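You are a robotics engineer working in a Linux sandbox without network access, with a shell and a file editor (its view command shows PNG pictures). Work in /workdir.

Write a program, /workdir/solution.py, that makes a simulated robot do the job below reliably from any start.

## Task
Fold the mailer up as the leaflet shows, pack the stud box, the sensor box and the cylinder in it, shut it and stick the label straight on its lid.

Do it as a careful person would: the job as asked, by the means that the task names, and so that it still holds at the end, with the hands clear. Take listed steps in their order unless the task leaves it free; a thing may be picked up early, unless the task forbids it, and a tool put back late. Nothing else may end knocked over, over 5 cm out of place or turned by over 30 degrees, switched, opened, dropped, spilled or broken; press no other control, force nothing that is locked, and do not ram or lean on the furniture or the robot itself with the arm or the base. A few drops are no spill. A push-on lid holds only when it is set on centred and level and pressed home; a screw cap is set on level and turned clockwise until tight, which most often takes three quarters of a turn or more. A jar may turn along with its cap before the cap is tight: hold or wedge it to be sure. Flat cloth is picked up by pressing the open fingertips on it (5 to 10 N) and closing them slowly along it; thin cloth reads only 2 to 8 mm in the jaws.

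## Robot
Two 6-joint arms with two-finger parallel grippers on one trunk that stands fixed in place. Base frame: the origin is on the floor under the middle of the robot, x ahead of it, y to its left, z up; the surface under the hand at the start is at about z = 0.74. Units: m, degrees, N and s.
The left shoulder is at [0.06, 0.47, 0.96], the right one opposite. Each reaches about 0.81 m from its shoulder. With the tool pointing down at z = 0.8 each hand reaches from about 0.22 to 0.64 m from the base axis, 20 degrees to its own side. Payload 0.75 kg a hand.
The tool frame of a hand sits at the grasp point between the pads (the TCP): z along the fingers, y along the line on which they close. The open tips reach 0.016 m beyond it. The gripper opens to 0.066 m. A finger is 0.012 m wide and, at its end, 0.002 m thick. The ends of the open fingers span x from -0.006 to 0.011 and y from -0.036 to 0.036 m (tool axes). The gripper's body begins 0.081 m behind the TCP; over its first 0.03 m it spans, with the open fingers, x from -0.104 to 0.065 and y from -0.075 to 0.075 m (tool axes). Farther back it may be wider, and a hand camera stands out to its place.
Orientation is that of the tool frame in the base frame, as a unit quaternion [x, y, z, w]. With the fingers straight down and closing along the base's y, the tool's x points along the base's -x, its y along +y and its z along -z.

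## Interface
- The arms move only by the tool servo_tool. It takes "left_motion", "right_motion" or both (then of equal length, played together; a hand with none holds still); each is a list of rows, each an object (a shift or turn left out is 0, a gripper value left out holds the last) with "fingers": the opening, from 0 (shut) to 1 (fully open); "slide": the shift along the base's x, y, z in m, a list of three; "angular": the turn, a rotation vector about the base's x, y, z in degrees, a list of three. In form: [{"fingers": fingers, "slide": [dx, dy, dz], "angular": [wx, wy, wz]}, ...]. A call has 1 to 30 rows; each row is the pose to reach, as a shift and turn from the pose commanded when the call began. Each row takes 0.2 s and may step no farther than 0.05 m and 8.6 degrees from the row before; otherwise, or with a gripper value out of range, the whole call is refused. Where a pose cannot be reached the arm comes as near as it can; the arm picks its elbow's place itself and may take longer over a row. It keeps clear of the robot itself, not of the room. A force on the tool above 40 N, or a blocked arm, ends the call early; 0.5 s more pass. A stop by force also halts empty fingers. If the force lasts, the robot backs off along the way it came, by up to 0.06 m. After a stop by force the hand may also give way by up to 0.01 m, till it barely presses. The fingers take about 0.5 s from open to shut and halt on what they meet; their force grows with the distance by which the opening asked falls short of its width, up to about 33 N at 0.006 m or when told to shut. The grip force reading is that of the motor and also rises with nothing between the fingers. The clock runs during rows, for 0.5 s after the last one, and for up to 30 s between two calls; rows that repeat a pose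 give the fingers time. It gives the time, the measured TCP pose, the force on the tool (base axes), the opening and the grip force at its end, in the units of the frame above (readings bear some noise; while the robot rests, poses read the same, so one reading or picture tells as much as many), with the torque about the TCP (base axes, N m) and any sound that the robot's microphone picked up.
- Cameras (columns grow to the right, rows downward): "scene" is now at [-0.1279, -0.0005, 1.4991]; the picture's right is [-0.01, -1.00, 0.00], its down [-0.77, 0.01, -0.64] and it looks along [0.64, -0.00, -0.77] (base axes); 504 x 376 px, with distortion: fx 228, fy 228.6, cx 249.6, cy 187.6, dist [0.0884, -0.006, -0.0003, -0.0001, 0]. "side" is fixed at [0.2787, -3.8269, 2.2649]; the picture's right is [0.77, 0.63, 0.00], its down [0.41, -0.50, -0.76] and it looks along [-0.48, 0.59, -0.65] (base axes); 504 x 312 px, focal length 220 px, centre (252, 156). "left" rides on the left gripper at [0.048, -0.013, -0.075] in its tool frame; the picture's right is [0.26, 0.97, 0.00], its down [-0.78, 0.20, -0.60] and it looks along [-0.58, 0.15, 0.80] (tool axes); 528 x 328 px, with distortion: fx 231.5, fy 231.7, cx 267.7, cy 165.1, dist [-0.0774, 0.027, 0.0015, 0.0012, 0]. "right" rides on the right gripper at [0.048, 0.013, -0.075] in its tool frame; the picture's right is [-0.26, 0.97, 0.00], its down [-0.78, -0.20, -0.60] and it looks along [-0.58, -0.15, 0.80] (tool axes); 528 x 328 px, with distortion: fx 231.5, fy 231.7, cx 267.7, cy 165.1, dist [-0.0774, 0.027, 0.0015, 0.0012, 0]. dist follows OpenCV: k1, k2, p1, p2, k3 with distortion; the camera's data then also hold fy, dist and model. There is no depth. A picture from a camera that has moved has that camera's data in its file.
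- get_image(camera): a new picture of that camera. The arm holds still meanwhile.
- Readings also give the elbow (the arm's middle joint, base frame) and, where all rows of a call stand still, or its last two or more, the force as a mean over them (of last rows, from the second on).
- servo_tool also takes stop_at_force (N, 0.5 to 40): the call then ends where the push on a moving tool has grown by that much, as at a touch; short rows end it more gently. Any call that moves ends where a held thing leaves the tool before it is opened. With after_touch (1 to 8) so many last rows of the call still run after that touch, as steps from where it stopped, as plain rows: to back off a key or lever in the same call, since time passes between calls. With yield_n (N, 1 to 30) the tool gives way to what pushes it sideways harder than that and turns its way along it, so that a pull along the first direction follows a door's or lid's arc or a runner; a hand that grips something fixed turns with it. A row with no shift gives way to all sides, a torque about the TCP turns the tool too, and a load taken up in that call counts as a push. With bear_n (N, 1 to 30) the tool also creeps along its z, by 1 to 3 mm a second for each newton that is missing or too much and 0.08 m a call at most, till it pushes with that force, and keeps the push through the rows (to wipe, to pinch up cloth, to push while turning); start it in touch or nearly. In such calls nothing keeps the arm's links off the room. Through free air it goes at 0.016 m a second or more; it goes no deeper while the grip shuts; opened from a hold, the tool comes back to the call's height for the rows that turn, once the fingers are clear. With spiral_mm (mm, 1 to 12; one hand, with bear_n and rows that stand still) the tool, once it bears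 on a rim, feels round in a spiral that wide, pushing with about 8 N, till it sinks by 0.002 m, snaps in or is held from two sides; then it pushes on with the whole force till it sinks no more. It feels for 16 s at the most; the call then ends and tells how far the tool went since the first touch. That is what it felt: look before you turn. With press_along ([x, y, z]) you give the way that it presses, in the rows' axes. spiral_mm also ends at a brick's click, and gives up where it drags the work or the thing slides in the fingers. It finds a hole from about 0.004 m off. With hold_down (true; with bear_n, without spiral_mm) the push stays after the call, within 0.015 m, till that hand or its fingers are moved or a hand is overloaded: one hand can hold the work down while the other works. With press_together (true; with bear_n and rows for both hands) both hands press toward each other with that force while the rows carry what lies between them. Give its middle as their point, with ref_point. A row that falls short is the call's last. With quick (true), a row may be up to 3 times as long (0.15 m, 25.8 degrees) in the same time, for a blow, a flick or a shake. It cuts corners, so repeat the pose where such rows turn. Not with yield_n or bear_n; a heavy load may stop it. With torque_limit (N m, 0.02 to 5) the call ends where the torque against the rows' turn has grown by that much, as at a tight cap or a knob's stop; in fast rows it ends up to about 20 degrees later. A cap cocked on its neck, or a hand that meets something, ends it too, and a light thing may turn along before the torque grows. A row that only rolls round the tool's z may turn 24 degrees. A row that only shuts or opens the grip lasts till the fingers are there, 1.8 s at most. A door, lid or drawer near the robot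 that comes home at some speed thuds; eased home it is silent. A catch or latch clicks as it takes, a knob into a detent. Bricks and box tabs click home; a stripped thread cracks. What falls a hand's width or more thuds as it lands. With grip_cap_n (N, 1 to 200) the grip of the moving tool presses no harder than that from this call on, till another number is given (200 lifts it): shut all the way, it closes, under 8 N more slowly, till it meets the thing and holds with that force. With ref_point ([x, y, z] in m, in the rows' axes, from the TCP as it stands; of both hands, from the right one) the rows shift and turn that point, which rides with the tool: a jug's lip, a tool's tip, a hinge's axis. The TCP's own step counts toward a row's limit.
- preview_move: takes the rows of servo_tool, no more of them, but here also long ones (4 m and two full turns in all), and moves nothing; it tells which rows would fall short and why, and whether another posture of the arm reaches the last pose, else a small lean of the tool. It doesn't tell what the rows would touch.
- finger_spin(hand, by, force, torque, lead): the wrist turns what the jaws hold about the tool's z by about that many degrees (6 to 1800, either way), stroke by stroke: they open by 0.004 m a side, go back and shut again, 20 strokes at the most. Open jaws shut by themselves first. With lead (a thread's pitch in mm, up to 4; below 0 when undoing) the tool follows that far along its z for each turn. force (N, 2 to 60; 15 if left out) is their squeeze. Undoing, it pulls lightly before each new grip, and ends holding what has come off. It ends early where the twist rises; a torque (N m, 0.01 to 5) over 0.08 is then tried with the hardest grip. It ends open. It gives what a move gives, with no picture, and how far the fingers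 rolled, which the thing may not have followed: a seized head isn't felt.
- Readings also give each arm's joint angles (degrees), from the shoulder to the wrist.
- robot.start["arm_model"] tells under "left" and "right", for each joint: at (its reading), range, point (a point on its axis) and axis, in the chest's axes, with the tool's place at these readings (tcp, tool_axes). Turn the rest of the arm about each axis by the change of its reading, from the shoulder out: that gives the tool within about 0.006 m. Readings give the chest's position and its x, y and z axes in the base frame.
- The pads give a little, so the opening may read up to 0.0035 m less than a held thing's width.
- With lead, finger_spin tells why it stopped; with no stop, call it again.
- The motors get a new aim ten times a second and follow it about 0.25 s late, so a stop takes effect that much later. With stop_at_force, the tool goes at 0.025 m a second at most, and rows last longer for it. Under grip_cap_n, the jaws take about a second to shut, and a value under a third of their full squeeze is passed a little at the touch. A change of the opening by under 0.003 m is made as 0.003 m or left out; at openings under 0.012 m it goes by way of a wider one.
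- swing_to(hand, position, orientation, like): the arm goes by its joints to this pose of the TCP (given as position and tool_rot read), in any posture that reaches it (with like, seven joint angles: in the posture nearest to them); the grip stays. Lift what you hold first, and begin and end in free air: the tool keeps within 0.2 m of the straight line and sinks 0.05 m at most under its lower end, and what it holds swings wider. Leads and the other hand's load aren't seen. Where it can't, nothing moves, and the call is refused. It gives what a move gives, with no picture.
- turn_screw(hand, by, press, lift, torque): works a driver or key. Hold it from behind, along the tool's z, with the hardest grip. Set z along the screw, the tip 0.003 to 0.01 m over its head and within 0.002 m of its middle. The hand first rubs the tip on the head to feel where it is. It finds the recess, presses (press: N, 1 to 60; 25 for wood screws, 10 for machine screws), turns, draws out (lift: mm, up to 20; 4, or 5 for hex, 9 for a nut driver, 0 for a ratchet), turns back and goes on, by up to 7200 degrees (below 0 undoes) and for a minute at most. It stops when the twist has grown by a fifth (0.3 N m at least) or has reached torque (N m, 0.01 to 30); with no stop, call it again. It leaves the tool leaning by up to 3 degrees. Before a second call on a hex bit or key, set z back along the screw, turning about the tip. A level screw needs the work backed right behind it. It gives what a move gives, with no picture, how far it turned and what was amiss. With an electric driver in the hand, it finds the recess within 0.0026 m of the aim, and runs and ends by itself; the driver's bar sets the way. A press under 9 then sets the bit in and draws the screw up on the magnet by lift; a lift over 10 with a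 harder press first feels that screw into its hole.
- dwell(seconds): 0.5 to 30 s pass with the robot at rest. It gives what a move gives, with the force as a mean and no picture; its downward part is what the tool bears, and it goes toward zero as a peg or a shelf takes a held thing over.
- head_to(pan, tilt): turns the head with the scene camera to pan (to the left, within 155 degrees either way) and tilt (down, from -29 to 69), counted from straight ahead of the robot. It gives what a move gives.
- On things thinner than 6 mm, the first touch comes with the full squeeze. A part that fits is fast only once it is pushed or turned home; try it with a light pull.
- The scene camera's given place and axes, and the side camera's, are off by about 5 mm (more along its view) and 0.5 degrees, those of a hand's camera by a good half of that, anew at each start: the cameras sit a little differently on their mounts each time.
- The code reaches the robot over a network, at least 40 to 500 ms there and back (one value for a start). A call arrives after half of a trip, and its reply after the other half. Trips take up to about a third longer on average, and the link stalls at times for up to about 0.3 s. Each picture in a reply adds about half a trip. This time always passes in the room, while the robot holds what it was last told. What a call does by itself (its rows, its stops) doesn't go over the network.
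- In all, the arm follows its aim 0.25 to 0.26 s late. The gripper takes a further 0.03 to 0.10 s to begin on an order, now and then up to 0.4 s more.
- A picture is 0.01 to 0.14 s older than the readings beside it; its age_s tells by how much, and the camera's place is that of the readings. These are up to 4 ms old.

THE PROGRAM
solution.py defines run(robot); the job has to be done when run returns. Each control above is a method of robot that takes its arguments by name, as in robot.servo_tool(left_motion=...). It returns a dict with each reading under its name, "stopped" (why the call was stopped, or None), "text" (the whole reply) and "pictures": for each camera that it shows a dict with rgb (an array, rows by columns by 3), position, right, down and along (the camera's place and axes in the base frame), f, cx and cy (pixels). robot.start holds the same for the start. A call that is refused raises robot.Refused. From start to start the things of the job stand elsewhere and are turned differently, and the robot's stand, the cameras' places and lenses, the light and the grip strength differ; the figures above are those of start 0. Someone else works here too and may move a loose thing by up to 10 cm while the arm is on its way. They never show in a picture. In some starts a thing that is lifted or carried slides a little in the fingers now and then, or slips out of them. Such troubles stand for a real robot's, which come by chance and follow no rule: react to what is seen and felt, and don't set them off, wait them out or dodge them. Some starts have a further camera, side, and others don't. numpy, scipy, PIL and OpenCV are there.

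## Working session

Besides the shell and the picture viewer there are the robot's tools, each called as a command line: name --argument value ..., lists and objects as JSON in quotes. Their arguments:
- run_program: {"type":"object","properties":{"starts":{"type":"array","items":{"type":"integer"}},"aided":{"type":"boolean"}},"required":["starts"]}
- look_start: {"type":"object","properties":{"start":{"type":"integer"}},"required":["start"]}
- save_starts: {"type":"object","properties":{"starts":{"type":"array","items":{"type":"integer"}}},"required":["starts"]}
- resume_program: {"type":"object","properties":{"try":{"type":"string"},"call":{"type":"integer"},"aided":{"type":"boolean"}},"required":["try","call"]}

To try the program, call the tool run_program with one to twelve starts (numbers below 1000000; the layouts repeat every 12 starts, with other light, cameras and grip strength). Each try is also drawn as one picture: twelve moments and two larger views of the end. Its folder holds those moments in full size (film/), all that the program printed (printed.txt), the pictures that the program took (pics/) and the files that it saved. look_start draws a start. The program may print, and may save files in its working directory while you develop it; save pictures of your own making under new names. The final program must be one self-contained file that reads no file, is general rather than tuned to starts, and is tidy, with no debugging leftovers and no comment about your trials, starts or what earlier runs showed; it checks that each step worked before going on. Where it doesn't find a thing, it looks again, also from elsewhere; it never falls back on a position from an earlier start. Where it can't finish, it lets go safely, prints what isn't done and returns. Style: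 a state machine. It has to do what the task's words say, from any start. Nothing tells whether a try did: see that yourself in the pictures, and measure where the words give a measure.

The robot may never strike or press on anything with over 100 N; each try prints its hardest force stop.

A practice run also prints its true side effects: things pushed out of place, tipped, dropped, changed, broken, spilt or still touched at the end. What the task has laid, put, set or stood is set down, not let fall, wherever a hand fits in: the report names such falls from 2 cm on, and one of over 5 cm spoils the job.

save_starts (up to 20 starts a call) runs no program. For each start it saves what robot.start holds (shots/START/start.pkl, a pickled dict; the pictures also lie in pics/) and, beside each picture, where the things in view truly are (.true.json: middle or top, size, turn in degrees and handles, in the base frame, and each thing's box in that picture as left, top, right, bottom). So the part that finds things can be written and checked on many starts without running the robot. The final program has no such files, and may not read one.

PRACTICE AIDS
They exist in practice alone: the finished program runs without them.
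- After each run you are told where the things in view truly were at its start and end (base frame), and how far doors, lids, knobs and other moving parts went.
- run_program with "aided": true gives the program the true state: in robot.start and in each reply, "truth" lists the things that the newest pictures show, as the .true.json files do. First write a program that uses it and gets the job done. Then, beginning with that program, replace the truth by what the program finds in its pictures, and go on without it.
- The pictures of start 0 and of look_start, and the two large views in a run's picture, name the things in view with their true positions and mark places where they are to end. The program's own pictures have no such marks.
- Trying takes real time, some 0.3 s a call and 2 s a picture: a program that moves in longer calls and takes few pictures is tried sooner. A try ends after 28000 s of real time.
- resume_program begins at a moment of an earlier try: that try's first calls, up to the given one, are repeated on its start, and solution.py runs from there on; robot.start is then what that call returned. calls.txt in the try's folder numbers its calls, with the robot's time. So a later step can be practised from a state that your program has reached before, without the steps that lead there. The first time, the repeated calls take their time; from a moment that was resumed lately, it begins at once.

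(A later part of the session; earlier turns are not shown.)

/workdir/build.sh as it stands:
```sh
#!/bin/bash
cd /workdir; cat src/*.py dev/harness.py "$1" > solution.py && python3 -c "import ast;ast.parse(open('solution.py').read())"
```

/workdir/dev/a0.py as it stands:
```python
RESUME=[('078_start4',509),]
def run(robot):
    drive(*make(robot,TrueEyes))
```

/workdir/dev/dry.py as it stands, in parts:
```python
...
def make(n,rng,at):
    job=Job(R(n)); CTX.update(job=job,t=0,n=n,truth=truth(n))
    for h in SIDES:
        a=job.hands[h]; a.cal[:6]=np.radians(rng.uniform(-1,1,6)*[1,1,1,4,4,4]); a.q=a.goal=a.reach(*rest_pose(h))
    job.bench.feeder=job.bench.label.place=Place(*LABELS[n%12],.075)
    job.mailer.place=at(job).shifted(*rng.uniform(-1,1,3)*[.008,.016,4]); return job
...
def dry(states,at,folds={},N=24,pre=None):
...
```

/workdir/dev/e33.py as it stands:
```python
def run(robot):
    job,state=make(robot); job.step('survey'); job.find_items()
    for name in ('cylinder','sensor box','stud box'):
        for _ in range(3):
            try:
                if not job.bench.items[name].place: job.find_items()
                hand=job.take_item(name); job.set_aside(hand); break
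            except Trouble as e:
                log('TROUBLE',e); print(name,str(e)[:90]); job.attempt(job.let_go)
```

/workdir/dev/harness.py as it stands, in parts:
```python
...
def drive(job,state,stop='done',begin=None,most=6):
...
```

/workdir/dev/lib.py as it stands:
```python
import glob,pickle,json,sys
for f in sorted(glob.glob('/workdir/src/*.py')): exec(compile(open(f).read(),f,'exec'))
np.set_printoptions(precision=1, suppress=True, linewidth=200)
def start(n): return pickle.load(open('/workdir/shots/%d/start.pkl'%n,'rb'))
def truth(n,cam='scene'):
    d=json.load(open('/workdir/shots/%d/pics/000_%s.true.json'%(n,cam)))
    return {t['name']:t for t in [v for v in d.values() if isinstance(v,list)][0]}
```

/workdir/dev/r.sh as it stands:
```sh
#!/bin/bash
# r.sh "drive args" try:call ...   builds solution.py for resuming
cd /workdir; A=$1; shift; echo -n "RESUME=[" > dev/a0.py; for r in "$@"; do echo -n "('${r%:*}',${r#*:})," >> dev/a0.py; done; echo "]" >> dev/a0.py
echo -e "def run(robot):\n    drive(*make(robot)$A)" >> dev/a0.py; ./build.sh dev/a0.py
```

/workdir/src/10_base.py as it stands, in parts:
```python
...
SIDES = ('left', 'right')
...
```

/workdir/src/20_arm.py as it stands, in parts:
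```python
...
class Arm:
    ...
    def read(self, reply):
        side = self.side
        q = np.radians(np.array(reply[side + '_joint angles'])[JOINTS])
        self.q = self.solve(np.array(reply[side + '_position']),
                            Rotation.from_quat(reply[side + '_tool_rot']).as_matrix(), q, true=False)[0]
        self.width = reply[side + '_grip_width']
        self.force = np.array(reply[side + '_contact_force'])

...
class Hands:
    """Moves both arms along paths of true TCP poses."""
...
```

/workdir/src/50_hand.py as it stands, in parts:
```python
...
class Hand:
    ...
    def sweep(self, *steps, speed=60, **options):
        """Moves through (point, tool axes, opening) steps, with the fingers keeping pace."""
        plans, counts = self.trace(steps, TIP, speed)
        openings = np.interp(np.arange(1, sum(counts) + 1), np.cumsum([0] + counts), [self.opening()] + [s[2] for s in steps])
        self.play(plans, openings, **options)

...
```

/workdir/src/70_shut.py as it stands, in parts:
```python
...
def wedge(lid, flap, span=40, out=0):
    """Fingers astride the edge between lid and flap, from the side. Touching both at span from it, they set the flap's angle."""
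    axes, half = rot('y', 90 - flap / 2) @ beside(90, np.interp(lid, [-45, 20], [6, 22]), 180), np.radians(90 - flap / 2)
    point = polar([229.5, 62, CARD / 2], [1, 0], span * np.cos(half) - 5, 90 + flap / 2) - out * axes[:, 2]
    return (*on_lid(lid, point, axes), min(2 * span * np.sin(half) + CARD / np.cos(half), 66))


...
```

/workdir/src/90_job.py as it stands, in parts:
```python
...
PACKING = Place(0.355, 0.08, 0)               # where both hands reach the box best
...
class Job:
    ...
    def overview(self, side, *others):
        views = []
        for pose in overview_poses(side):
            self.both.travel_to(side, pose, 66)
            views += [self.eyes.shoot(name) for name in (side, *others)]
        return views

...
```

run_program --starts '[136,138,141,143,133,140]' --aided true

```text
start 136: the program ran to its end; ended at 163 s after 91 calls; force stops 0; side effects: none; picture: runs/095_start136/film.png
truly, at the start (base frame, m): mailer middle [0.293, 0.146, 0.741], turned -59.0 degrees; stud box middle [0.257, 0.369, 0.749], turned -54.0 degrees; mailer inside top [0.296, 0.148, 0.743], turned -59.0 degrees; sensor box middle [0.321, 0.484, 0.748], turned 52.0 degrees; cylinder middle [0.541, 0.376, 0.748], turned -81.0 degrees; label middle [0.262, -0.262, 0.815], turned -103.0 degrees; mailer right front ear middle [0.28, -0.001, 0.741], turned to -0.0 degrees (shut 90.0, open 0.0); mailer right outer wall middle [0.359, 0.034, 0.741], turned to -0.0 degrees (shut 90.0, open 0.0); mailer right wall top middle [0.377, 0.004, 0.741], turned to 0.0 degrees (shut 90.0, open 0.0); mailer left lid wing middle [0.386, 0.33, 0.741], turned to 0.0 degrees (shut 90.0, open 0.0); mailer right inner wall middle [0.395,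 -0.025, 0.741], turned to 0.0 degrees (shut 90.0, open 0.0); mailer left back ear middle [0.306, 0.293, 0.741], turned to 0.0 degrees (shut 90.0, open 0.0); mailer front wall middle [0.217, 0.101, 0.741], turned to 0.0 degrees (shut 90.0, open 0.0); mailer left inner wall middle [0.191, 0.317, 0.741], turned to 0.0 degrees (shut 90.0, open 0.0); mailer left wall top middle [0.208, 0.288, 0.741], turned to 0.0 degrees (shut 90.0, open 0.0); mailer right back ear middle [0.428, 0.087, 0.741], turned to 0.0 degrees (shut 90.0, open 0.0)
truly, at the end (base frame, m): mailer middle [0.293, 0.146, 0.741], turned -59.0 degrees; stud box middle [0.424, 0.434, 0.749], turned -54.0 degrees; mailer inside top [0.296, 0.148, 0.743], turned -59.0 degrees; sensor box middle [0.32, 0.476, 0.748], turned 53.0 degrees; cylinder middle [0.557, 0.376, 0.748], turned -81.0 degrees; label middle [0.262, -0.262, 0.815], turned -103.0 degrees; mailer left lid wing middle [0.386, 0.33, 0.741], turned to 0.0 degrees (shut 90.0, open 0.0); mailer tuck flap middle [0.513, 0.278, 0.741], turned to -0.0 degrees (shut 90.0, open 0.0); mailer left back ear middle [0.306, 0.293, 0.741], turned to 0.0 degrees (shut 90.0, open 0.0); mailer lid middle [0.442, 0.235, 0.741], turned to -0.0 degrees (shut 90.0, open 0.0); label feeder middle [0.305, -0.272, 0.777], turned -103.0 degrees; mailer back wall middle [0.368, 0.191, 0.741], turned to -0.0 degrees (shut 90.0, open 0.0); mailer left inner wall middle [0.191, 0.317, 0.741], turned to 0.0 degrees (shut 90.0, open 0.0); mailer left wall top middle [0.208, 0.288, 0.741], turned to 0.0 degrees (shut 90.0, open 0.0); mailer left outer wall middle [0.226, 0.258, 0.741], turned to -0.0 degrees (shut 90.0, open 0.0); mailer right lid wing middle [0.499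, 0.141, 0.741], turned to 0.0 degrees (shut 90.0, open 0.0)
truly, parts that move: mailer right front ear turns from 90 (shut) to 0 (open) degrees: -0 at the start, -0 to -0 on the way, -0 at the end; mailer right outer wall turns from 90 (shut) to 0 (open) degrees: -0 at the start, -0 to -0 on the way, -0 at the end; mailer right wall top turns from 90 (shut) to 0 (open) degrees: 0 at the start, 0 to 0 on the way, 0 at the end; mailer left lid wing turns from 90 (shut) to 0 (open) degrees: 0 at the start, 0 to 0 on the way, 0 at the end; mailer right inner wall turns from 90 (shut) to 0 (open) degrees: 0 at the start, 0 to 0 on the way, 0 at the end; mailer left back ear turns from 90 (shut) to 0 (open) degrees: 0 at the start, 0 to 0 on the way, 0 at the end; mailer front wall turns from 90 (shut) to 0 (open) degrees: 0 at the start, 0 to 0 on the way, 0 at the end; mailer left inner wall turns from 90 (shut) to 0 (open) degrees: 0 at the start, 0 to 0 on the way, 0 at the end

start 138: the program ran to its end; ended at 195 s after 95 calls; force stops 0; side effects: none; picture: runs/095_start138/film.png
truly, at the start (base frame, m): mailer middle [0.353, 0.106, 0.741], turned -125.0 degrees; stud box middle [0.276, 0.437, 0.749], turned -68.0 degrees; mailer inside top [0.356, 0.104, 0.743], turned -125.0 degrees; sensor box middle [0.507, 0.457, 0.748], turned -5.0 degrees; cylinder middle [0.37, 0.335, 0.748], turned 152.0 degrees; label middle [0.529, -0.299, 0.815], turned -53.0 degrees; mailer right outer wall middle [0.278, -0.001, 0.741], turned to -0.0 degrees (shut 90.0, open 0.0); mailer right wall top middle [0.258, -0.03, 0.741], turned to 0.0 degrees (shut 90.0, open 0.0); mailer right front ear middle [0.213, 0.057, 0.741], turned to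 -0.0 degrees (shut 90.0, open 0.0); mailer right back ear middle [0.355, -0.042, 0.741], turned to 0.0 degrees (shut 90.0, open 0.0); mailer right inner wall middle [0.239, -0.058, 0.741], turned to 0.0 degrees (shut 90.0, open 0.0); mailer front wall middle [0.28, 0.156, 0.741], turned to 0.0 degrees (shut 90.0, open 0.0); mailer back wall middle [0.425, 0.056, 0.741], turned to -0.0 degrees (shut 90.0, open 0.0); mailer right lid wing middle [0.433, -0.084, 0.741], turned to 0.0 degrees (shut 90.0, open 0.0); mailer lid middle [0.496, 0.006, 0.741], turned to -0.0 degrees (shut 90.0, open 0.0); mailer left outer wall middle [0.427, 0.213, 0.741], turned to -0.0 degrees (shut 90.0, open 0.0)
truly, at the end (base frame, m): mailer middle [0.353, 0.106, 0.741], turned -125.0 degrees; stud box middle [0.298, 0.438, 0.749], turned -90.0 degrees; mailer inside top [0.356, 0.104, 0.743], turned -125.0 degrees; sensor box middle [0.514, 0.456, 0.748], turned -5.0 degrees; cylinder middle [0.397, 0.397, 0.748], turned 152.0 degrees; label middle [0.529, -0.299, 0.815], turned -53.0 degrees; mailer left front ear middle [0.35, 0.254, 0.741], turned to -0.0 degrees (shut 90.0, open 0.0); mailer left inner wall middle [0.466, 0.269, 0.741], turned to 0.0 degrees (shut 90.0, open 0.0); mailer left wall top middle [0.447, 0.241, 0.741], turned to 0.0 degrees (shut 90.0, open 0.0); mailer left outer wall middle [0.427, 0.213, 0.741], turned to -0.0 degrees (shut 90.0, open 0.0); mailer front wall middle [0.28, 0.156, 0.741], turned to 0.0 degrees (shut 90.0, open 0.0); mailer left back ear middle [0.492, 0.155, 0.741], turned to 0.0 degrees (shut 90.0, open 0.0); orange sensor plug middle [0.532, -0.573, 0.765], turned -90.0 degrees; mailer right front ear middle [0.213, 0.057, 0.741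], turned to -0.0 degrees (shut 90.0, open 0.0); label feeder middle [0.565, -0.273, 0.777], turned -53.0 degrees; mailer back wall middle [0.425, 0.056, 0.741], turned to -0.0 degrees (shut 90.0, open 0.0)
truly, parts that move: mailer right outer wall turns from 90 (shut) to 0 (open) degrees: -0 at the start, -0 to -0 on the way, -0 at the end; mailer right wall top turns from 90 (shut) to 0 (open) degrees: 0 at the start, 0 to 0 on the way, 0 at the end; mailer right front ear turns from 90 (shut) to 0 (open) degrees: -0 at the start, -0 to -0 on the way, -0 at the end; mailer right back ear turns from 90 (shut) to 0 (open) degrees: 0 at the start, 0 to 0 on the way, 0 at the end; mailer right inner wall turns from 90 (shut) to 0 (open) degrees: 0 at the start, 0 to 0 on the way, 0 at the end; mailer front wall turns from 90 (shut) to 0 (open) degrees: 0 at the start, 0 to 0 on the way, 0 at the end; mailer back wall turns from 90 (shut) to 0 (open) degrees: -0 at the start, -0 to -0 on the way, -0 at the end; mailer right lid wing turns from 90 (shut) to 0 (open) degrees: 0 at the start, 0 to 0 on the way, 0 at the end

start 141: the program ran to its end; ended at 155 s after 91 calls; force stops 0; side effects: none; picture: runs/095_start141/film.png
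truly, at the start (base frame, m): mailer middle [0.34, 0.113, 0.741], turned -105.0 degrees; stud box middle [0.487, 0.424, 0.749], turned -35.0 degrees; mailer inside top [0.343, 0.112, 0.743], turned -105.0 degrees; sensor box middle [0.281, 0.397, 0.748], turned -134.0 degrees; cylinder middle [0.52, 0.246, 0.748], turned -135.0 degrees; label middle [0.311, -0.325, 0.815], turned -88.0 degrees; mailer right outer wall middle [0.305, -0.012, 0.741], turned to -0.0 degrees (shut 90.0, open 0.0); mailer right wall top middle [0.296, -0.046, 0.741], turned to 0.0 degrees (shut 90.0, open 0.0); mailer right front ear middle [0.224, 0.02, 0.741], turned to -0.0 degrees (shut 90.0, open 0.0); mailer right inner wall middle [0.287, -0.079, 0.741], turned to 0.0 degrees (shut 90.0, open 0.0); mailer right back ear middle [0.392, -0.025, 0.741], turned to 0.0 degrees (shut 90.0, open 0.0); mailer front wall middle [0.255, 0.136, 0.741], turned to 0.0 degrees (shut 90.0, open 0.0); mailer left inner wall middle [0.392, 0.305, 0.741], turned to 0.0 degrees (shut 90.0, open 0.0); mailer back wall middle [0.425, 0.09, 0.741], turned to -0.0 degrees (shut 90.0, open 0.0); mailer left wall top middle [0.383, 0.272, 0.741], turned to 0.0 degrees (shut 90.0, open 0.0); mailer right lid wing middle [0.479, -0.039, 0.741], turned to 0.0 degrees (shut 90.0, open 0.0)
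truly, at the end (base frame, m): mailer middle [0.34, 0.113, 0.741], turned -105.0 degrees; stud box middle [0.487, 0.414, 0.749], turned -35.0 degrees; mailer inside top [0.343, 0.112, 0.743], turned -105.0 degrees; sensor box middle [0.308, 0.397, 0.748], turned -135.0 degrees; cylinder middle [0.568, 0.315, 0.748], turned -134.0 degrees; label middle [0.311, -0.325, 0.815], turned -88.0 degrees; mailer left inner wall middle [0.392, 0.305, 0.741], turned to 0.0 degrees (shut 90.0, open 0.0); mailer left wall top middle [0.383, 0.272, 0.741], turned to 0.0 degrees (shut 90.0, open 0.0); mailer left back ear middle [0.455, 0.206, 0.741], turned to 0.0 degrees (shut 90.0, open 0.0); mailer left outer wall middle [0.374, 0.238, 0.741], turned to -0.0 degrees (shut 90.0, open 0.0); label feeder middle [0.356, -0.323, 0.777], turned -88.0 degrees; mailer left lid wing middle [0.537, 0.173, 0.741], turned to 0.0 degrees (shut 90.0, open 0.0); mailer left front ear middle [0.288, 0.252, 0.741], turned to -0.0 degrees (shut 90.0, open 0.0); mailer back wall middle [0.425, 0.09, 0.741], turned to -0.0 degrees (shut 90.0, open 0.0); mailer lid middle [0.508, 0.067, 0.741], turned to -0.0 degrees (shut 90.0, open 0.0); orange sensor plug middle [0.531, -0.573, 0.765], turned -90.0 degrees
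truly, parts that move: mailer right outer wall turns from 90 (shut) to 0 (open) degrees: -0 at the start, -0 to -0 on the way, -0 at the end; mailer right wall top turns from 90 (shut) to 0 (open) degrees: 0 at the start, 0 to 0 on the way, 0 at the end; mailer right front ear turns from 90 (shut) to 0 (open) degrees: -0 at the start, -0 to -0 on the way, -0 at the end; mailer right inner wall turns from 90 (shut) to 0 (open) degrees: 0 at the start, 0 to 0 on the way, 0 at the end; mailer right back ear turns from 90 (shut) to 0 (open) degrees: 0 at the start, 0 to 0 on the way, 0 at the end; mailer front wall turns from 90 (shut) to 0 (open) degrees: 0 at the start, 0 to 0 on the way, 0 at the end; mailer left inner wall turns from 90 (shut) to 0 (open) degrees: 0 at the start, 0 to 0 on the way, 0 at the end; mailer back wall turns from 90 (shut) to 0 (open) degrees: -0 at the start, -0 to -0 on the way, -0 at the end

start 143: the program ran to its end; ended at 144 s after 86 calls; force stops 0; side effects: none; picture: runs/095_start143/film.png
truly, at the start (base frame, m): mailer middle [0.307, 0.045, 0.741], turned -88.0 degrees; stud box middle [0.276, 0.355, 0.749], turned -68.0 degrees; mailer inside top [0.311, 0.045, 0.743], turned -88.0 degrees; sensor box middle [0.373, 0.356, 0.748], turned -68.0 degrees; cylinder middle [0.478, 0.301, 0.748], turned -88.0 degrees; label middle [0.282, -0.276, 0.815], turned -82.0 degrees; mailer right outer wall middle [0.311, -0.085, 0.741], turned to -0.0 degrees (shut 90.0, open 0.0); mailer front wall middle [0.22, 0.042, 0.741], turned to 0.0 degrees (shut 90.0, open 0.0); mailer right front ear middle [0.224, -0.078, 0.741], turned to -0.0 degrees (shut 90.0, open 0.0); mailer right wall top middle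 [0.312, -0.12, 0.741], turned to 0.0 degrees (shut 90.0, open 0.0); mailer back wall middle [0.396, 0.047, 0.741], turned to -0.0 degrees (shut 90.0, open 0.0); mailer right back ear middle [0.397, -0.073, 0.741], turned to 0.0 degrees (shut 90.0, open 0.0); mailer right inner wall middle [0.313, -0.154, 0.741], turned to 0.0 degrees (shut 90.0, open 0.0); mailer left outer wall middle [0.304, 0.175, 0.741], turned to -0.0 degrees (shut 90.0, open 0.0); mailer left front ear middle [0.217, 0.162, 0.741], turned to -0.0 degrees (shut 90.0, open 0.0); mailer lid middle [0.482, 0.049, 0.741], turned to -0.0 degrees (shut 90.0, open 0.0)
truly, at the end (base frame, m): mailer middle [0.307, 0.045, 0.741], turned -88.0 degrees; stud box middle [0.463, 0.417, 0.749], turned -68.0 degrees; mailer inside top [0.311, 0.045, 0.743], turned -88.0 degrees; sensor box middle [0.383, 0.398, 0.748], turned -68.0 degrees; cylinder middle [0.541, 0.318, 0.748], turned -88.0 degrees; label middle [0.282, -0.276, 0.815], turned -82.0 degrees; mailer left inner wall middle [0.302, 0.244, 0.741], turned to 0.0 degrees (shut 90.0, open 0.0); mailer left lid wing middle [0.479, 0.16, 0.741], turned to 0.0 degrees (shut 90.0, open 0.0); label feeder middle [0.327, -0.27, 0.777], turned -82.0 degrees; mailer left back ear middle [0.391, 0.167, 0.741], turned to 0.0 degrees (shut 90.0, open 0.0); mailer left wall top middle [0.303, 0.209, 0.741], turned to 0.0 degrees (shut 90.0, open 0.0); mailer left outer wall middle [0.304, 0.175, 0.741], turned to -0.0 degrees (shut 90.0, open 0.0); mailer left front ear middle [0.217, 0.162, 0.741], turned to -0.0 degrees (shut 90.0, open 0.0); orange sensor plug middle [0.531, -0.573, 0.765], turned -90.0 degrees; mailer right inner wall middle [0.313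, -0.154, 0.741], turned to 0.0 degrees (shut 90.0, open 0.0); mailer lid middle [0.482, 0.049, 0.741], turned to -0.0 degrees (shut 90.0, open 0.0)
truly, parts that move: mailer right outer wall turns from 90 (shut) to 0 (open) degrees: -0 at the start, -0 to -0 on the way, -0 at the end; mailer front wall turns from 90 (shut) to 0 (open) degrees: 0 at the start, 0 to 0 on the way, 0 at the end; mailer right front ear turns from 90 (shut) to 0 (open) degrees: -0 at the start, -0 to -0 on the way, -0 at the end; mailer right wall top turns from 90 (shut) to 0 (open) degrees: 0 at the start, 0 to 0 on the way, 0 at the end; mailer back wall turns from 90 (shut) to 0 (open) degrees: -0 at the start, -0 to -0 on the way, -0 at the end; mailer right back ear turns from 90 (shut) to 0 (open) degrees: 0 at the start, 0 to 0 on the way, 0 at the end; mailer right inner wall turns from 90 (shut) to 0 (open) degrees: 0 at the start, 0 to 0 on the way, 0 at the end; mailer left outer wall turns from 90 (shut) to 0 (open) degrees: -0 at the start, -0 to -0 on the way, -0 at the end

start 133: the program ran to its end; ended at 159 s after 89 calls; force stops 0; side effects: none; picture: runs/095_start133/film.png
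truly, at the start (base frame, m): mailer middle [0.325, 0.04, 0.741], turned -77.0 degrees; stud box middle [0.446, 0.344, 0.749], turned 151.0 degrees; mailer inside top [0.329, 0.041, 0.743], turned -77.0 degrees; sensor box middle [0.436, 0.257, 0.748], turned -176.0 degrees; cylinder middle [0.215, 0.376, 0.748], turned -56.0 degrees; label middle [0.409, -0.29, 0.815], turned -105.0 degrees; mailer left inner wall middle [0.279, 0.233, 0.741], turned to 0.0 degrees (shut 90.0, open 0.0); mailer left wall top middle [0.287, 0.2, 0.741], turned to 0.0 degrees (shut 90.0, open 0.0); mailer left back ear middle [0.382, 0.176, 0.741], turned to 0.0 degrees (shut 90.0, open 0.0); mailer left outer wall middle [0.295, 0.166, 0.741], turned to -0.0 degrees (shut 90.0, open 0.0); mailer right front ear middle [0.268, -0.097, 0.741], turned to -0.0 degrees (shut 90.0, open 0.0); mailer right outer wall middle [0.355, -0.087, 0.741], turned to -0.0 degrees (shut 90.0, open 0.0); mailer left lid wing middle [0.47, 0.187, 0.741], turned to 0.0 degrees (shut 90.0, open 0.0); mailer front wall middle [0.239, 0.019, 0.741], turned to 0.0 degrees (shut 90.0, open 0.0); mailer right wall top middle [0.363, -0.121, 0.741], turned to 0.0 degrees (shut 90.0, open 0.0); mailer right inner wall middle [0.37, -0.154, 0.741], turned to 0.0 degrees (shut 90.0, open 0.0)
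truly, at the end (base frame, m): mailer middle [0.325, 0.04, 0.741], turned -77.0 degrees; stud box middle [0.466, 0.379, 0.749], turned 152.0 degrees; mailer inside top [0.329, 0.041, 0.743], turned -77.0 degrees; sensor box middle [0.588, 0.317, 0.748], turned -175.0 degrees; cylinder middle [0.307, 0.404, 0.748], turned -55.0 degrees; label middle [0.409, -0.29, 0.815], turned -105.0 degrees; mailer left lid wing middle [0.47, 0.187, 0.741], turned to 0.0 degrees (shut 90.0, open 0.0); mailer left back ear middle [0.382, 0.176, 0.741], turned to 0.0 degrees (shut 90.0, open 0.0); mailer left inner wall middle [0.279, 0.233, 0.741], turned to 0.0 degrees (shut 90.0, open 0.0); mailer left wall top middle [0.287, 0.2, 0.741], turned to 0.0 degrees (shut 90.0, open 0.0); mailer left outer wall middle [0.295, 0.166, 0.741], turned to -0.0 degrees (shut 90.0, open 0.0); label feeder middle [0.452, -0.301, 0.777], turned -105.0 degrees; mailer tuck flap middle [0.575, 0.099, 0.741], turned to -0.0 degrees (shut 90.0, open 0.0); mailer lid middle [0.495, 0.08, 0.741], turned to -0.0 degrees (shut 90.0, open 0.0); mailer back wall middle [0.411, 0.06, 0.741], turned to -0.0 degrees (shut 90.0, open 0.0); mailer left front ear middle [0.213, 0.136, 0.741], turned to -0.0 degrees (shut 90.0, open 0.0)
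truly, parts that move: mailer left inner wall turns from 90 (shut) to 0 (open) degrees: 0 at the start, 0 to 0 on the way, 0 at the end; mailer left wall top turns from 90 (shut) to 0 (open) degrees: 0 at the start, 0 to 0 on the way, 0 at the end; mailer left back ear turns from 90 (shut) to 0 (open) degrees: 0 at the start, 0 to 0 on the way, 0 at the end; mailer left outer wall turns from 90 (shut) to 0 (open) degrees: -0 at the start, -0 to -0 on the way, -0 at the end; mailer right front ear turns from 90 (shut) to 0 (open) degrees: -0 at the start, -0 to -0 on the way, -0 at the end; mailer right outer wall turns from 90 (shut) to 0 (open) degrees: -0 at the start, -0 to -0 on the way, -0 at the end; mailer left lid wing turns from 90 (shut) to 0 (open) degrees: 0 at the start, 0 to 0 on the way, 0 at the end; mailer front wall turns from 90 (shut) to 0 (open) degrees: 0 at the start, 0 to 0 on the way, 0 at the end

start 140: the program ran to its end; ended at 150 s after 90 calls; force stops 0; side effects: none; picture: runs/095_start140/film.png
truly, at the start (base frame, m): mailer middle [0.322, 0.077, 0.741], turned -45.0 degrees; stud box middle [0.286, 0.408, 0.749], turned -96.0 degrees; mailer inside top [0.324, 0.079, 0.743], turned -45.0 degrees; sensor box middle [0.374, 0.439, 0.748], turned 115.0 degrees; cylinder middle [0.496, 0.471, 0.748], turned -9.0 degrees; label middle [0.491, -0.303, 0.815], turned -74.0 degrees; mailer front wall middle [0.26, 0.014, 0.741], turned to 0.0 degrees (shut 90.0, open 0.0); mailer right front ear middle [0.346, -0.069, 0.741], turned to -0.0 degrees (shut 90.0, open 0.0); mailer right outer wall middle [0.414, -0.015, 0.741], turned to -0.0 degrees (shut 90.0, open 0.0); mailer back wall middle [0.384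, 0.139, 0.741], turned to -0.0 degrees (shut 90.0, open 0.0); mailer left outer wall middle [0.229, 0.168, 0.741], turned to -0.0 degrees (shut 90.0, open 0.0); mailer right wall top middle [0.439, -0.039, 0.741], turned to 0.0 degrees (shut 90.0, open 0.0); mailer right back ear middle [0.468, 0.054, 0.741], turned to 0.0 degrees (shut 90.0, open 0.0); mailer left back ear middle [0.297, 0.223, 0.741], turned to 0.0 degrees (shut 90.0, open 0.0); mailer right inner wall middle [0.463, -0.063, 0.741], turned to 0.0 degrees (shut 90.0, open 0.0); mailer left inner wall middle [0.18, 0.217, 0.741], turned to 0.0 degrees (shut 90.0, open 0.0)
truly, at the end (base frame, m): mailer middle [0.322, 0.077, 0.741], turned -45.0 degrees; stud box middle [0.542, 0.371, 0.749], turned -96.0 degrees; mailer inside top [0.324, 0.079, 0.743], turned -45.0 degrees; sensor box middle [0.385, 0.433, 0.748], turned 115.0 degrees; cylinder middle [0.503, 0.472, 0.748], turned -9.0 degrees; label middle [0.491, -0.303, 0.815], turned -74.0 degrees; mailer tuck flap middle [0.502, 0.26, 0.741], turned to -0.0 degrees (shut 90.0, open 0.0); mailer lid middle [0.444, 0.201, 0.741], turned to -0.0 degrees (shut 90.0, open 0.0); mailer left lid wing middle [0.366, 0.278, 0.741], turned to 0.0 degrees (shut 90.0, open 0.0); mailer right lid wing middle [0.523, 0.124, 0.741], turned to 0.0 degrees (shut 90.0, open 0.0); mailer back wall middle [0.384, 0.139, 0.741], turned to -0.0 degrees (shut 90.0, open 0.0); mailer left back ear middle [0.297, 0.223, 0.741], turned to 0.0 degrees (shut 90.0, open 0.0); mailer right back ear middle [0.468, 0.054, 0.741], turned to 0.0 degrees (shut 90.0, open 0.0); label feeder middle [0.534, -0.291, 0.777], turned -74.0 degrees; orange sensor plug middle [0.531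, -0.573, 0.765], turned -90.0 degrees; mailer left outer wall middle [0.229, 0.168, 0.741], turned to -0.0 degrees (shut 90.0, open 0.0)
truly, parts that move: mailer front wall turns from 90 (shut) to 0 (open) degrees: 0 at the start, 0 to 0 on the way, 0 at the end; mailer right front ear turns from 90 (shut) to 0 (open) degrees: -0 at the start, -0 to -0 on the way, -0 at the end; mailer right outer wall turns from 90 (shut) to 0 (open) degrees: -0 at the start, -0 to -0 on the way, -0 at the end; mailer back wall turns from 90 (shut) to 0 (open) degrees: -0 at the start, -0 to -0 on the way, -0 at the end; mailer left outer wall turns from 90 (shut) to 0 (open) degrees: -0 at the start, -0 to -0 on the way, -0 at the end; mailer right wall top turns from 90 (shut) to 0 (open) degrees: 0 at the start, 0 to 0 on the way, 0 at the end; mailer right back ear turns from 90 (shut) to 0 (open) degrees: 0 at the start, 0 to 0 on the way, 0 at the end; mailer left back ear turns from 90 (shut) to 0 (open) degrees: 0 at the start, 0 to 0 on the way, 0 at the end
```

```bash
cd /workdir
for s in 136 138 141 143 133 140; do echo "== $s"; grep -E "^  cal|^  item|TROUBLE|stopped|left the|take_item|gripped" runs/095_start$s/log.txt | grep -v -E "gripped_size|travel" | sed -e 's/m(.*) *| //; s/^  item/i/; s/ box//' | cut -c1-100 | awk '{printf "%s; ", $0} END {print ""}' | sed -e 's/(0\.[0-9]*, 0\.[0-9]*, [-0-9.]*) true//g; s/,t0)/)/g; s/run.take_item l([-0-9,]*)//g'; done
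```

```text
== 136
  cal (0,0,1,a0.6) off [3.1 3.2] [-0.4 -0.3  1.1 -0.5 -1.7  1.4] [-1.2; i 35 sensor 3 (-3,-3,8,a-0.2); i 35 stud 3 (4,-2,9,a-0.2); i 35 cylinder 3 (5,1,8,a-0.3); i 38 cylinder 1 (3,-2,8,a0.4); 39 e(-3,2,-4)f(-2,1,1)w47; i 43 cylinder 1 (3,-1,8,a0.5); 44 e(1,-1,1)f(-1,3,0)w47; i 55 cylinder 1 (2,-2,8,a0.3); i 59 sensor 1 (1,-3,8,a0.2); 60 e(1,0,6)f(0,-0,2)w55; i 62 sensor 1 (1,-3,8,a0.2); 63 e(1,1,-2)f(2,-1,2)w55; i 73 sensor 1 (0,-3,8,a0.8); i 76 stud 1 (2,1,9,a0.3); 77 e(1,-1,1)f(1,-1,4)w66; i 79 stud 1 (2,2,9,a0.3); 80 e(-0,1,0)f(0,-1,2)w66; i 91 stud 1 (3,0,9,a0.1); 
== 138
  cal (0,0,1,a0.0) off [4.9 3.4] [ 0.4  0.2  0.2 -2.3 -1.2  4.9] [-1.; i 35 sensor 3 (-1,0,8,a0.4); i 35 stud 3 (-0,1,9,a0.6); i 35 cylinder 3 (0,2,8,a0.1); i 38 cylinder 1 (-0,-1,8,a-0.2); 39 e(-0,1,-4)f(2,0,2)w47; i 43 cylinder 1 (0,-0,8,a0.4); 44 e(-1,1,-0)f(0,0,2)w47; i 55 cylinder 1 (-1,-1,8,a-0.7); i 58 sensor 1 (-1,-0,8,a0.2); 59 e(2,1,0)f(0,1,1)w54; i 63 sensor 1 (-1,0,8,a0.1); 64 e(0,-1,1)f(-1,-1,2)w54; i 75 sensor 1 (-0,-1,8,a0.4); i 78 stud 1 (-0,0,9,a0.6); 79 e(-1,-0,0)f(0,1,3)w66; i 83 stud 1 (0,1,9,a0.6); 84 e(-0,-1,1)f(0,0,2)w66; i 95 stud 1 (-1,1,9,a0.2); 
== 141
  cal (0,0,1,a-0.1) off [-4.8  2.2] [-0.9  0.1  0.2  0.5  3.1 -0.5] [; i 35 sensor 3 (6,-2,8,a-0.5); i 35 stud 3 (2,2,9,a-0.3); i 35 cylinder 3 (2,10,8,a5.9); i 38 cylinder 1 (-2,-2,8,a-1.0); 39 e(-0,0,0)f(1,-1,2)w47; i 40 cylinder 1 (-2,-2,8,a-1.3); 41 e(-0,-1,-1)f(-0,1,2)w47; i 52 cylinder 1 (-1,-3,8,a-0.7); i 55 sensor 1 (2,-3,8,a-0.2); 56 e(1,0,4)f(0,-0,2)w54; i 60 sensor 1 (2,-4,8,a-0.4); 61 e(-0,0,-0)f(1,-0,3)w54; i 71 sensor 1 (1,-2,8,a-0.8); i 74 stud 1 (4,0,9,a-0.6); 75 e(-0,1,-1)f(1,0,2)w66; i 79 stud 1 (4,0,9,a-0.5); 80 e(-1,0,-0)f(1,1,1)w66; i 91 stud 1 (4,-0,9,a-0.1); 
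== 143
  cal (0,0,1,a0.2) off [ 1.3 -1.2] [-0.8  0.3  0.1  0.9  1.2 -4.1] [-0.; i 35 sensor 3 (3,1,8,a-0.2); i 35 stud 3 (2,2,9,a0.1); i 35 cylinder 3 (3,2,8,a-0.5); i 38 cylinder 1 (3,2,8,a-1.1); 39 e(-2,-1,-3)f(1,-0,1)w47; i 43 cylinder 1 (3,2,8,a-0.6); 44 e(-2,1,-2)f(-1,2,2)w47; i 54 cylinder 1 (4,2,8,a-0.2); i 57 sensor 1 (3,2,8,a-0.2); 58 e(-0,-1,1)f(1,0,1)w55; i 60 sensor 1 (4,2,8,a-0.1); 61 e(-1,0,1)f(-0,-0,1)w55; i 69 sensor 1 (3,2,8,a-0.4); i 72 stud 1 (2,2,9,a-0.0); 73 e(0,-0,0)f(1,-1,3)w66; i 74 stud 1 (3,3,9,a-0.0); 75 e(-0,0,0)f(0,-0,2)w66; i 86 stud 1 (5,1,9,a-0.3); 
== 133
  cal (0,0,1,a-0.4) off [-5.7 -2.3] [ 0.4  0.5 -0.4 -1.2  3.2  2. ] [-; i 35 sensor 3 (0,2,8,a-0.0); i 35 stud 3 (-3,1,9,a0.0); i 35 cylinder 3 (-1,2,8,a-0.2); i 39 cylinder 1 (2,0,8,a-1.5); 40 e(1,-0,-3)f(1,-2,3)w47; i 43 cylinder 1 (2,0,8,a-0.8); 44 e(-0,-0,1)f(-2,2,3)w47; i 52 cylinder 1 (2,0,8,a-1.2); i 55 sensor 1 (-1,-2,8,a-0.3); 56 e(1,-1,1)f(1,-0,3)w55; i 59 sensor 1 (-1,-3,8,a-0.3); 60 e(-1,0,-0)f(0,-1,2)w55; i 71 sensor 1 (-0,-3,8,a0.4); i 74 stud 1 (1,-2,9,a-0.5); 75 e(1,-1,3)f(2,-1,1)w66; i 77 stud 1 (1,-2,9,a-0.6); 78 e(-0,1,-0)f(0,-1,2)w66; i 89 stud 1 (0,-2,9,a0.4); 
== 140
  cal (0,0,1,a-0.7) off [1.6 4. ] [-1.  -0.   0.6 -0.2  0.9  1.6] [-1.; i 35 sensor 3 (6,3,8,a-1.0); i 35 stud 3 (3,5,9,a-0.7); i 35 cylinder 3 (6,-4,8,a-0.3); i 38 cylinder 1 (6,-4,8,a-0.2); 39 e(-2,-3,-1)f(1,-0,2)w47; i 42 cylinder 1 (6,-4,8,a-0.5); 43 e(-1,0,1)f(-0,-1,2)w47; i 54 cylinder 1 (6,-5,8,a-0.7); i 57 sensor 1 (5,4,8,a-0.8); 58 e(1,-0,1)f(1,-1,2)w55; i 60 sensor 1 (5,4,8,a-0.5); 61 e(0,0,-0)f(1,-1,2)w55; i 72 sensor 1 (5,3,8,a-0.6); i 75 stud 1 (1,6,9,a-0.6); 76 e(0,-1,3)f(0,-1,2)w66; i 78 stud 1 (1,6,9,a-0.5); 79 e(0,1,1)f(1,-1,2)w66; i 90 stud 1 (5,4,9,a-0.7); 
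```

```bash
cd /workdir; cat > dev/c21.py <<'E'
exec(open('/workdir/dev/dry.py').read().split("if __name__")[0])
Hands.settle=lambda *a,**k:None
BOX={'back':90,'front':90,**{s+' '+p:90 for s in SIDES for p in('outer','top','inner','front ear','back ear','wing')},'flap':56,'lid':50}
dry(['flap','flap','wings','shut'],lambda j:PACKING,BOX)
dry(['flap','wings','shut'],lambda j:PACKING,{**BOX,'lid':-48,'flap':0})
E
python3 dev/c21.py; dev/r.sh ",stop='take label'" 093_start140:565
```

```text
['flap', 'flap', 'wings', 'shut'] t=71
   dry.shut left left base n=11 min -10
   flap.open_lid left left base n=9 min -5
   dry.shut left deck n=2 min 1
   shut.look left left base n=1 min 3
['flap', 'wings', 'shut'] t=71
   dry.shut left left base n=11 min -10
   dry.shut left deck n=2 min 1
   shut.look left left base n=1 min 3
```

resume_program --try "093_start140" --call 565 --aided true

```text
start 140: the program ran to its end; ended at 1000 s after 20 calls; force stops 0; side effects: none; picture: runs/096_start140/film.png
truly, at the start (base frame, m): mailer middle [0.322, 0.077, 0.741], turned -45.0 degrees; stud box middle [0.286, 0.408, 0.749], turned -96.0 degrees; mailer inside top [0.324, 0.079, 0.743], turned -45.0 degrees; sensor box middle [0.374, 0.439, 0.748], turned 115.0 degrees; cylinder middle [0.496, 0.471, 0.748], turned -9.0 degrees; label middle [0.491, -0.303, 0.815], turned -74.0 degrees; mailer front wall middle [0.26, 0.014, 0.741], turned to 0.0 degrees (shut 90.0, open 0.0); mailer right front ear middle [0.346, -0.069, 0.741], turned to -0.0 degrees (shut 90.0, open 0.0); mailer right outer wall middle [0.414, -0.015, 0.741], turned to -0.0 degrees (shut 90.0, open 0.0); mailer back wall middle [0.384, 0.139, 0.741], turned to -0.0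 degrees (shut 90.0, open 0.0); mailer left outer wall middle [0.229, 0.168, 0.741], turned to -0.0 degrees (shut 90.0, open 0.0); mailer right wall top middle [0.439, -0.039, 0.741], turned to 0.0 degrees (shut 90.0, open 0.0); mailer right back ear middle [0.468, 0.054, 0.741], turned to 0.0 degrees (shut 90.0, open 0.0); mailer left back ear middle [0.297, 0.223, 0.741], turned to 0.0 degrees (shut 90.0, open 0.0); mailer right inner wall middle [0.463, -0.063, 0.741], turned to 0.0 degrees (shut 90.0, open 0.0); mailer left inner wall middle [0.18, 0.217, 0.741], turned to 0.0 degrees (shut 90.0, open 0.0)
truly, at the end (base frame, m): label middle [0.491, -0.303, 0.815], turned -74.0 degrees; mailer left wall top middle [0.352, 0.165, 0.805], turned to 86.9 degrees (shut 90.0, open 0.0); mailer right wall top middle [0.359, -0.025, 0.805], turned to 88.2 degrees (shut 90.0, open 0.0); mailer left outer wall middle [0.352, 0.169, 0.773], turned to 89.6 degrees (shut 90.0, open 0.0); mailer left lid wing middle [0.351, 0.155, 0.787], turned to 94.6 degrees (shut 90.0, open 0.0); mailer right outer wall middle [0.359, -0.028, 0.773], turned to 89.6 degrees (shut 90.0, open 0.0); mailer right lid wing middle [0.356, -0.015, 0.787], turned to 95.3 degrees (shut 90.0, open 0.0); mailer right inner wall middle [0.358, -0.021, 0.774], turned to 91.1 degrees (shut 90.0, open 0.0); label feeder middle [0.534, -0.291, 0.777], turned -74.0 degrees; mailer lid middle [0.356, 0.07, 0.81], turned to 83.2 degrees (shut 90.0, open 0.0); mailer back wall middle [0.411, 0.072, 0.773], turned to 90.8 degrees (shut 90.0, open 0.0); mailer tuck flap middle [0.302, 0.068, 0.788], turned to 95.7 degrees (shut 90.0, open 0.0); mailer front wall middle [0.299, 0.068, 0.773], turned to 89.5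 degrees (shut 90.0, open 0.0); leaflet middle [0.731, -0.332, 0.873], turned -90.0 degrees; orange sensor plug middle [0.531, -0.573, 0.765], turned -90.0 degrees
truly, parts that move: mailer front wall turns from 90 (shut) to 0 (open) degrees: 0 at the start, 0 to 150.9 on the way, 89.5 at the end; mailer right front ear turns from 90 (shut) to 0 (open) degrees: -0 at the start, -37.8 to 150.7 on the way, 89.5 at the end; mailer right outer wall turns from 90 (shut) to 0 (open) degrees: -0 at the start, -0.1 to 90.4 on the way, 89.6 at the end; mailer back wall turns from 90 (shut) to 0 (open) degrees: -0 at the start, -0 to 132.5 on the way, 90.8 at the end; mailer left outer wall turns from 90 (shut) to 0 (open) degrees: -0 at the start, -0 to 92.2 on the way, 89.6 at the end; mailer right wall top turns from 90 (shut) to 0 (open) degrees: 0 at the start, -3.1 to 89.7 on the way, 88.2 at the end; mailer right back ear turns from 90 (shut) to 0 (open) degrees: 0 at the start, -27.8 to 142.6 on the way, 89.5 at the end; mailer left back ear turns from 90 (shut) to 0 (open) degrees: 0 at the start, -27.8 to 140.3 on the way, 89.5 at the end
shut@565 take label@585 t=1000 real=64
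```

```bash
cd /workdir; cut -c1-170 runs/096_start140/log.txt
```

```text
resumed /workdir/runs/093_start140/ck_0565.pkl
=== shut call 565 t=0
568 travel.travel_to m(1,-0,1,a-0,t0) ba=89 fl=66 fr=90 Lbe=90 Lfe=90 Li=92 Lo=90 Lt=87 Lw=95 li=-50 Rbe=90 Rfe=90 Ri=91 Ro=90 Rt=88 Rw=96 | l(142,157,134)e(0,-4,2)f(-5,0
569 shut.swing_lid m(1,-0,1,a-0,t0)  | l(132,58,138)e(0,-4,2)f(-4,2,3)w66
570 swing_lid.sweep m(1,-0,1,a-0,t0) fl=116 li=24 | l(13,57,142)e(-1,-5,3)f(2,-3,0)w44
572 tuck_flap.sweep m(6,3,1,a-2,t0) ba=91 fl=106 li=72 | l(-34,65,85)e(3,3,-1)f(3,-1,4)w33
573 travel.travel_to m(6,3,1,a-2,t0) fl=104 | r(-24,-60,140)e(-1,0,-1)f(-2,-4,1)w0
574 step.shut m(6,3,1,a-2,t0)  | r(-24,-25,94)e(-1,0,-2)f(-3,-5,2)w0
575 shut.grip m(6,3,1,a-2,t0)  | l(-36,65,84)e(0,3,-2)f(2,-0,2)w49
576 step.shut !l:left base -9 m(6,3,1,a-2,t0)  | l(-70,158,127)e(-1,4,-4)f(3,-1,-4)w49
577 step.shut m(6,5,1,a-2,t0) fl=96 li=83 | r(-26,-22,78)e(3,3,12)f(-1,-6,14)w0
578 shut.press m(6,5,1,a-2,t0)  | r(-26,-22,77)e(3,3,12)f(-1,-2,23)w0
579 let_go.relax m(6,5,1,a-2,t0)  | r(-23,-20,81)e(3,2,4)f(-0,-1,-2)w0
580 shut.let_go m(6,5,1,a-2,t0)  | r(-25,-22,133)e(1,-1,-4)f(0,-0,-3)w0
581 travel.travel_to m(6,5,1,a-2,t0)  | l(39,235,148)e(1,2,-2)f(-0,1,-3)w66
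582 travel.travel_to m(6,5,1,a-2,t0)  | r(1,-237,147)e(-0,-1,-3)f(3,3,-1)w66
585 SEE (0.3556, 0.0741, 2.2) li:84 !fl:83/96 ;   | 
```

```bash
cd /workdir; cat > dev/e34.py <<'E'
RESUME=[('093_start140',565)]
def run(robot):
    global tuck_flap
    good=tuck_flap
    def bad(hand):
        global tuck_flap
        tuck_flap=good; hand.sweep(wedge(35,95,28),wedge(50,80,28),wedge(60,75,28),wedge(71,75,24))
    tuck_flap=bad
    drive(*make(robot),stop='take label')
E
./build.sh dev/e34.py
```

```text
(no output)
```

resume_program --try "093_start140" --call 565 --aided true

```text
start 140: the program ran to its end; ended at 1139 s after 106 calls; force stops 0; side effects: none; picture: runs/097_start140/film.png
truly, at the start (base frame, m): mailer middle [0.322, 0.077, 0.741], turned -45.0 degrees; stud box middle [0.286, 0.408, 0.749], turned -96.0 degrees; mailer inside top [0.324, 0.079, 0.743], turned -45.0 degrees; sensor box middle [0.374, 0.439, 0.748], turned 115.0 degrees; cylinder middle [0.496, 0.471, 0.748], turned -9.0 degrees; label middle [0.491, -0.303, 0.815], turned -74.0 degrees; mailer front wall middle [0.26, 0.014, 0.741], turned to 0.0 degrees (shut 90.0, open 0.0); mailer right front ear middle [0.346, -0.069, 0.741], turned to -0.0 degrees (shut 90.0, open 0.0); mailer right outer wall middle [0.414, -0.015, 0.741], turned to -0.0 degrees (shut 90.0, open 0.0); mailer back wall middle [0.384, 0.139, 0.741], turned to -0.0 degrees (shut 90.0, open 0.0); mailer left outer wall middle [0.229, 0.168, 0.741], turned to -0.0 degrees (shut 90.0, open 0.0); mailer right wall top middle [0.439, -0.039, 0.741], turned to 0.0 degrees (shut 90.0, open 0.0); mailer right back ear middle [0.468, 0.054, 0.741], turned to 0.0 degrees (shut 90.0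, open 0.0); mailer left back ear middle [0.297, 0.223, 0.741], turned to 0.0 degrees (shut 90.0, open 0.0); mailer right inner wall middle [0.463, -0.063, 0.741], turned to 0.0 degrees (shut 90.0, open 0.0); mailer left inner wall middle [0.18, 0.217, 0.741], turned to 0.0 degrees (shut 90.0, open 0.0)
truly, at the end (base frame, m): label middle [0.491, -0.303, 0.815], turned -74.0 degrees; mailer left wall top middle [0.36, 0.167, 0.805], turned to 86.8 degrees (shut 90.0, open 0.0); mailer right wall top middle [0.36, -0.023, 0.805], turned to 87.9 degrees (shut 90.0, open 0.0); mailer left outer wall middle [0.36, 0.171, 0.773], turned to 89.6 degrees (shut 90.0, open 0.0); mailer left lid wing middle [0.359, 0.157, 0.787], turned to 94.0 degrees (shut 90.0, open 0.0); mailer right outer wall middle [0.36, -0.027, 0.773], turned to 89.6 degrees (shut 90.0, open 0.0); mailer right lid wing middle [0.359, -0.013, 0.787], turned to 95.1 degrees (shut 90.0, open 0.0); mailer right inner wall middle [0.36, -0.019, 0.774], turned to 91.4 degrees (shut 90.0, open 0.0); label feeder middle [0.534, -0.291, 0.777], turned -74.0 degrees; mailer lid middle [0.362, 0.072, 0.81], turned to 83.8 degrees (shut 90.0, open 0.0); mailer back wall middle [0.416, 0.072, 0.773], turned to 90.2 degrees (shut 90.0, open 0.0); mailer tuck flap middle [0.307, 0.072, 0.788], turned to 95.0 degrees (shut 90.0, open 0.0); mailer front wall middle [0.303, 0.072, 0.773], turned to 89.6 degrees (shut 90.0, open 0.0); leaflet middle [0.731, -0.332, 0.873], turned -90.0 degrees
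truly, parts that move: mailer front wall turns from 90 (shut) to 0 (open) degrees: 0 at the start, 0 to 91.2 on the way, 89.6 at the end; mailer right front ear turns from 90 (shut) to 0 (open) degrees: -0 at the start, -0 to 89.5 on the way, 89.5 at the end; mailer right outer wall turns from 90 (shut) to 0 (open) degrees: -0 at the start, -0 to 89.6 on the way, 89.6 at the end; mailer back wall turns from 90 (shut) to 0 (open) degrees: -0 at the start, -0 to 91.2 on the way, 90.2 at the end; mailer left outer wall turns from 90 (shut) to 0 (open) degrees: -0 at the start, -0 to 89.6 on the way, 89.6 at the end; mailer right wall top turns from 90 (shut) to 0 (open) degrees: 0 at the start, 0 to 88.3 on the way, 87.9 at the end; mailer right back ear turns from 90 (shut) to 0 (open) degrees: 0 at the start, 0 to 89.5 on the way, 89.5 at the end; mailer left back ear turns from 90 (shut) to 0 (open) degrees: 0 at the start, 0 to 89.5 on the way, 89.5 at the end
@586 shut: the lid does not stay shut
@642 shut: the lid does not stay shut
flap@653 shut@658 take label@671 t=1139 real=266
```

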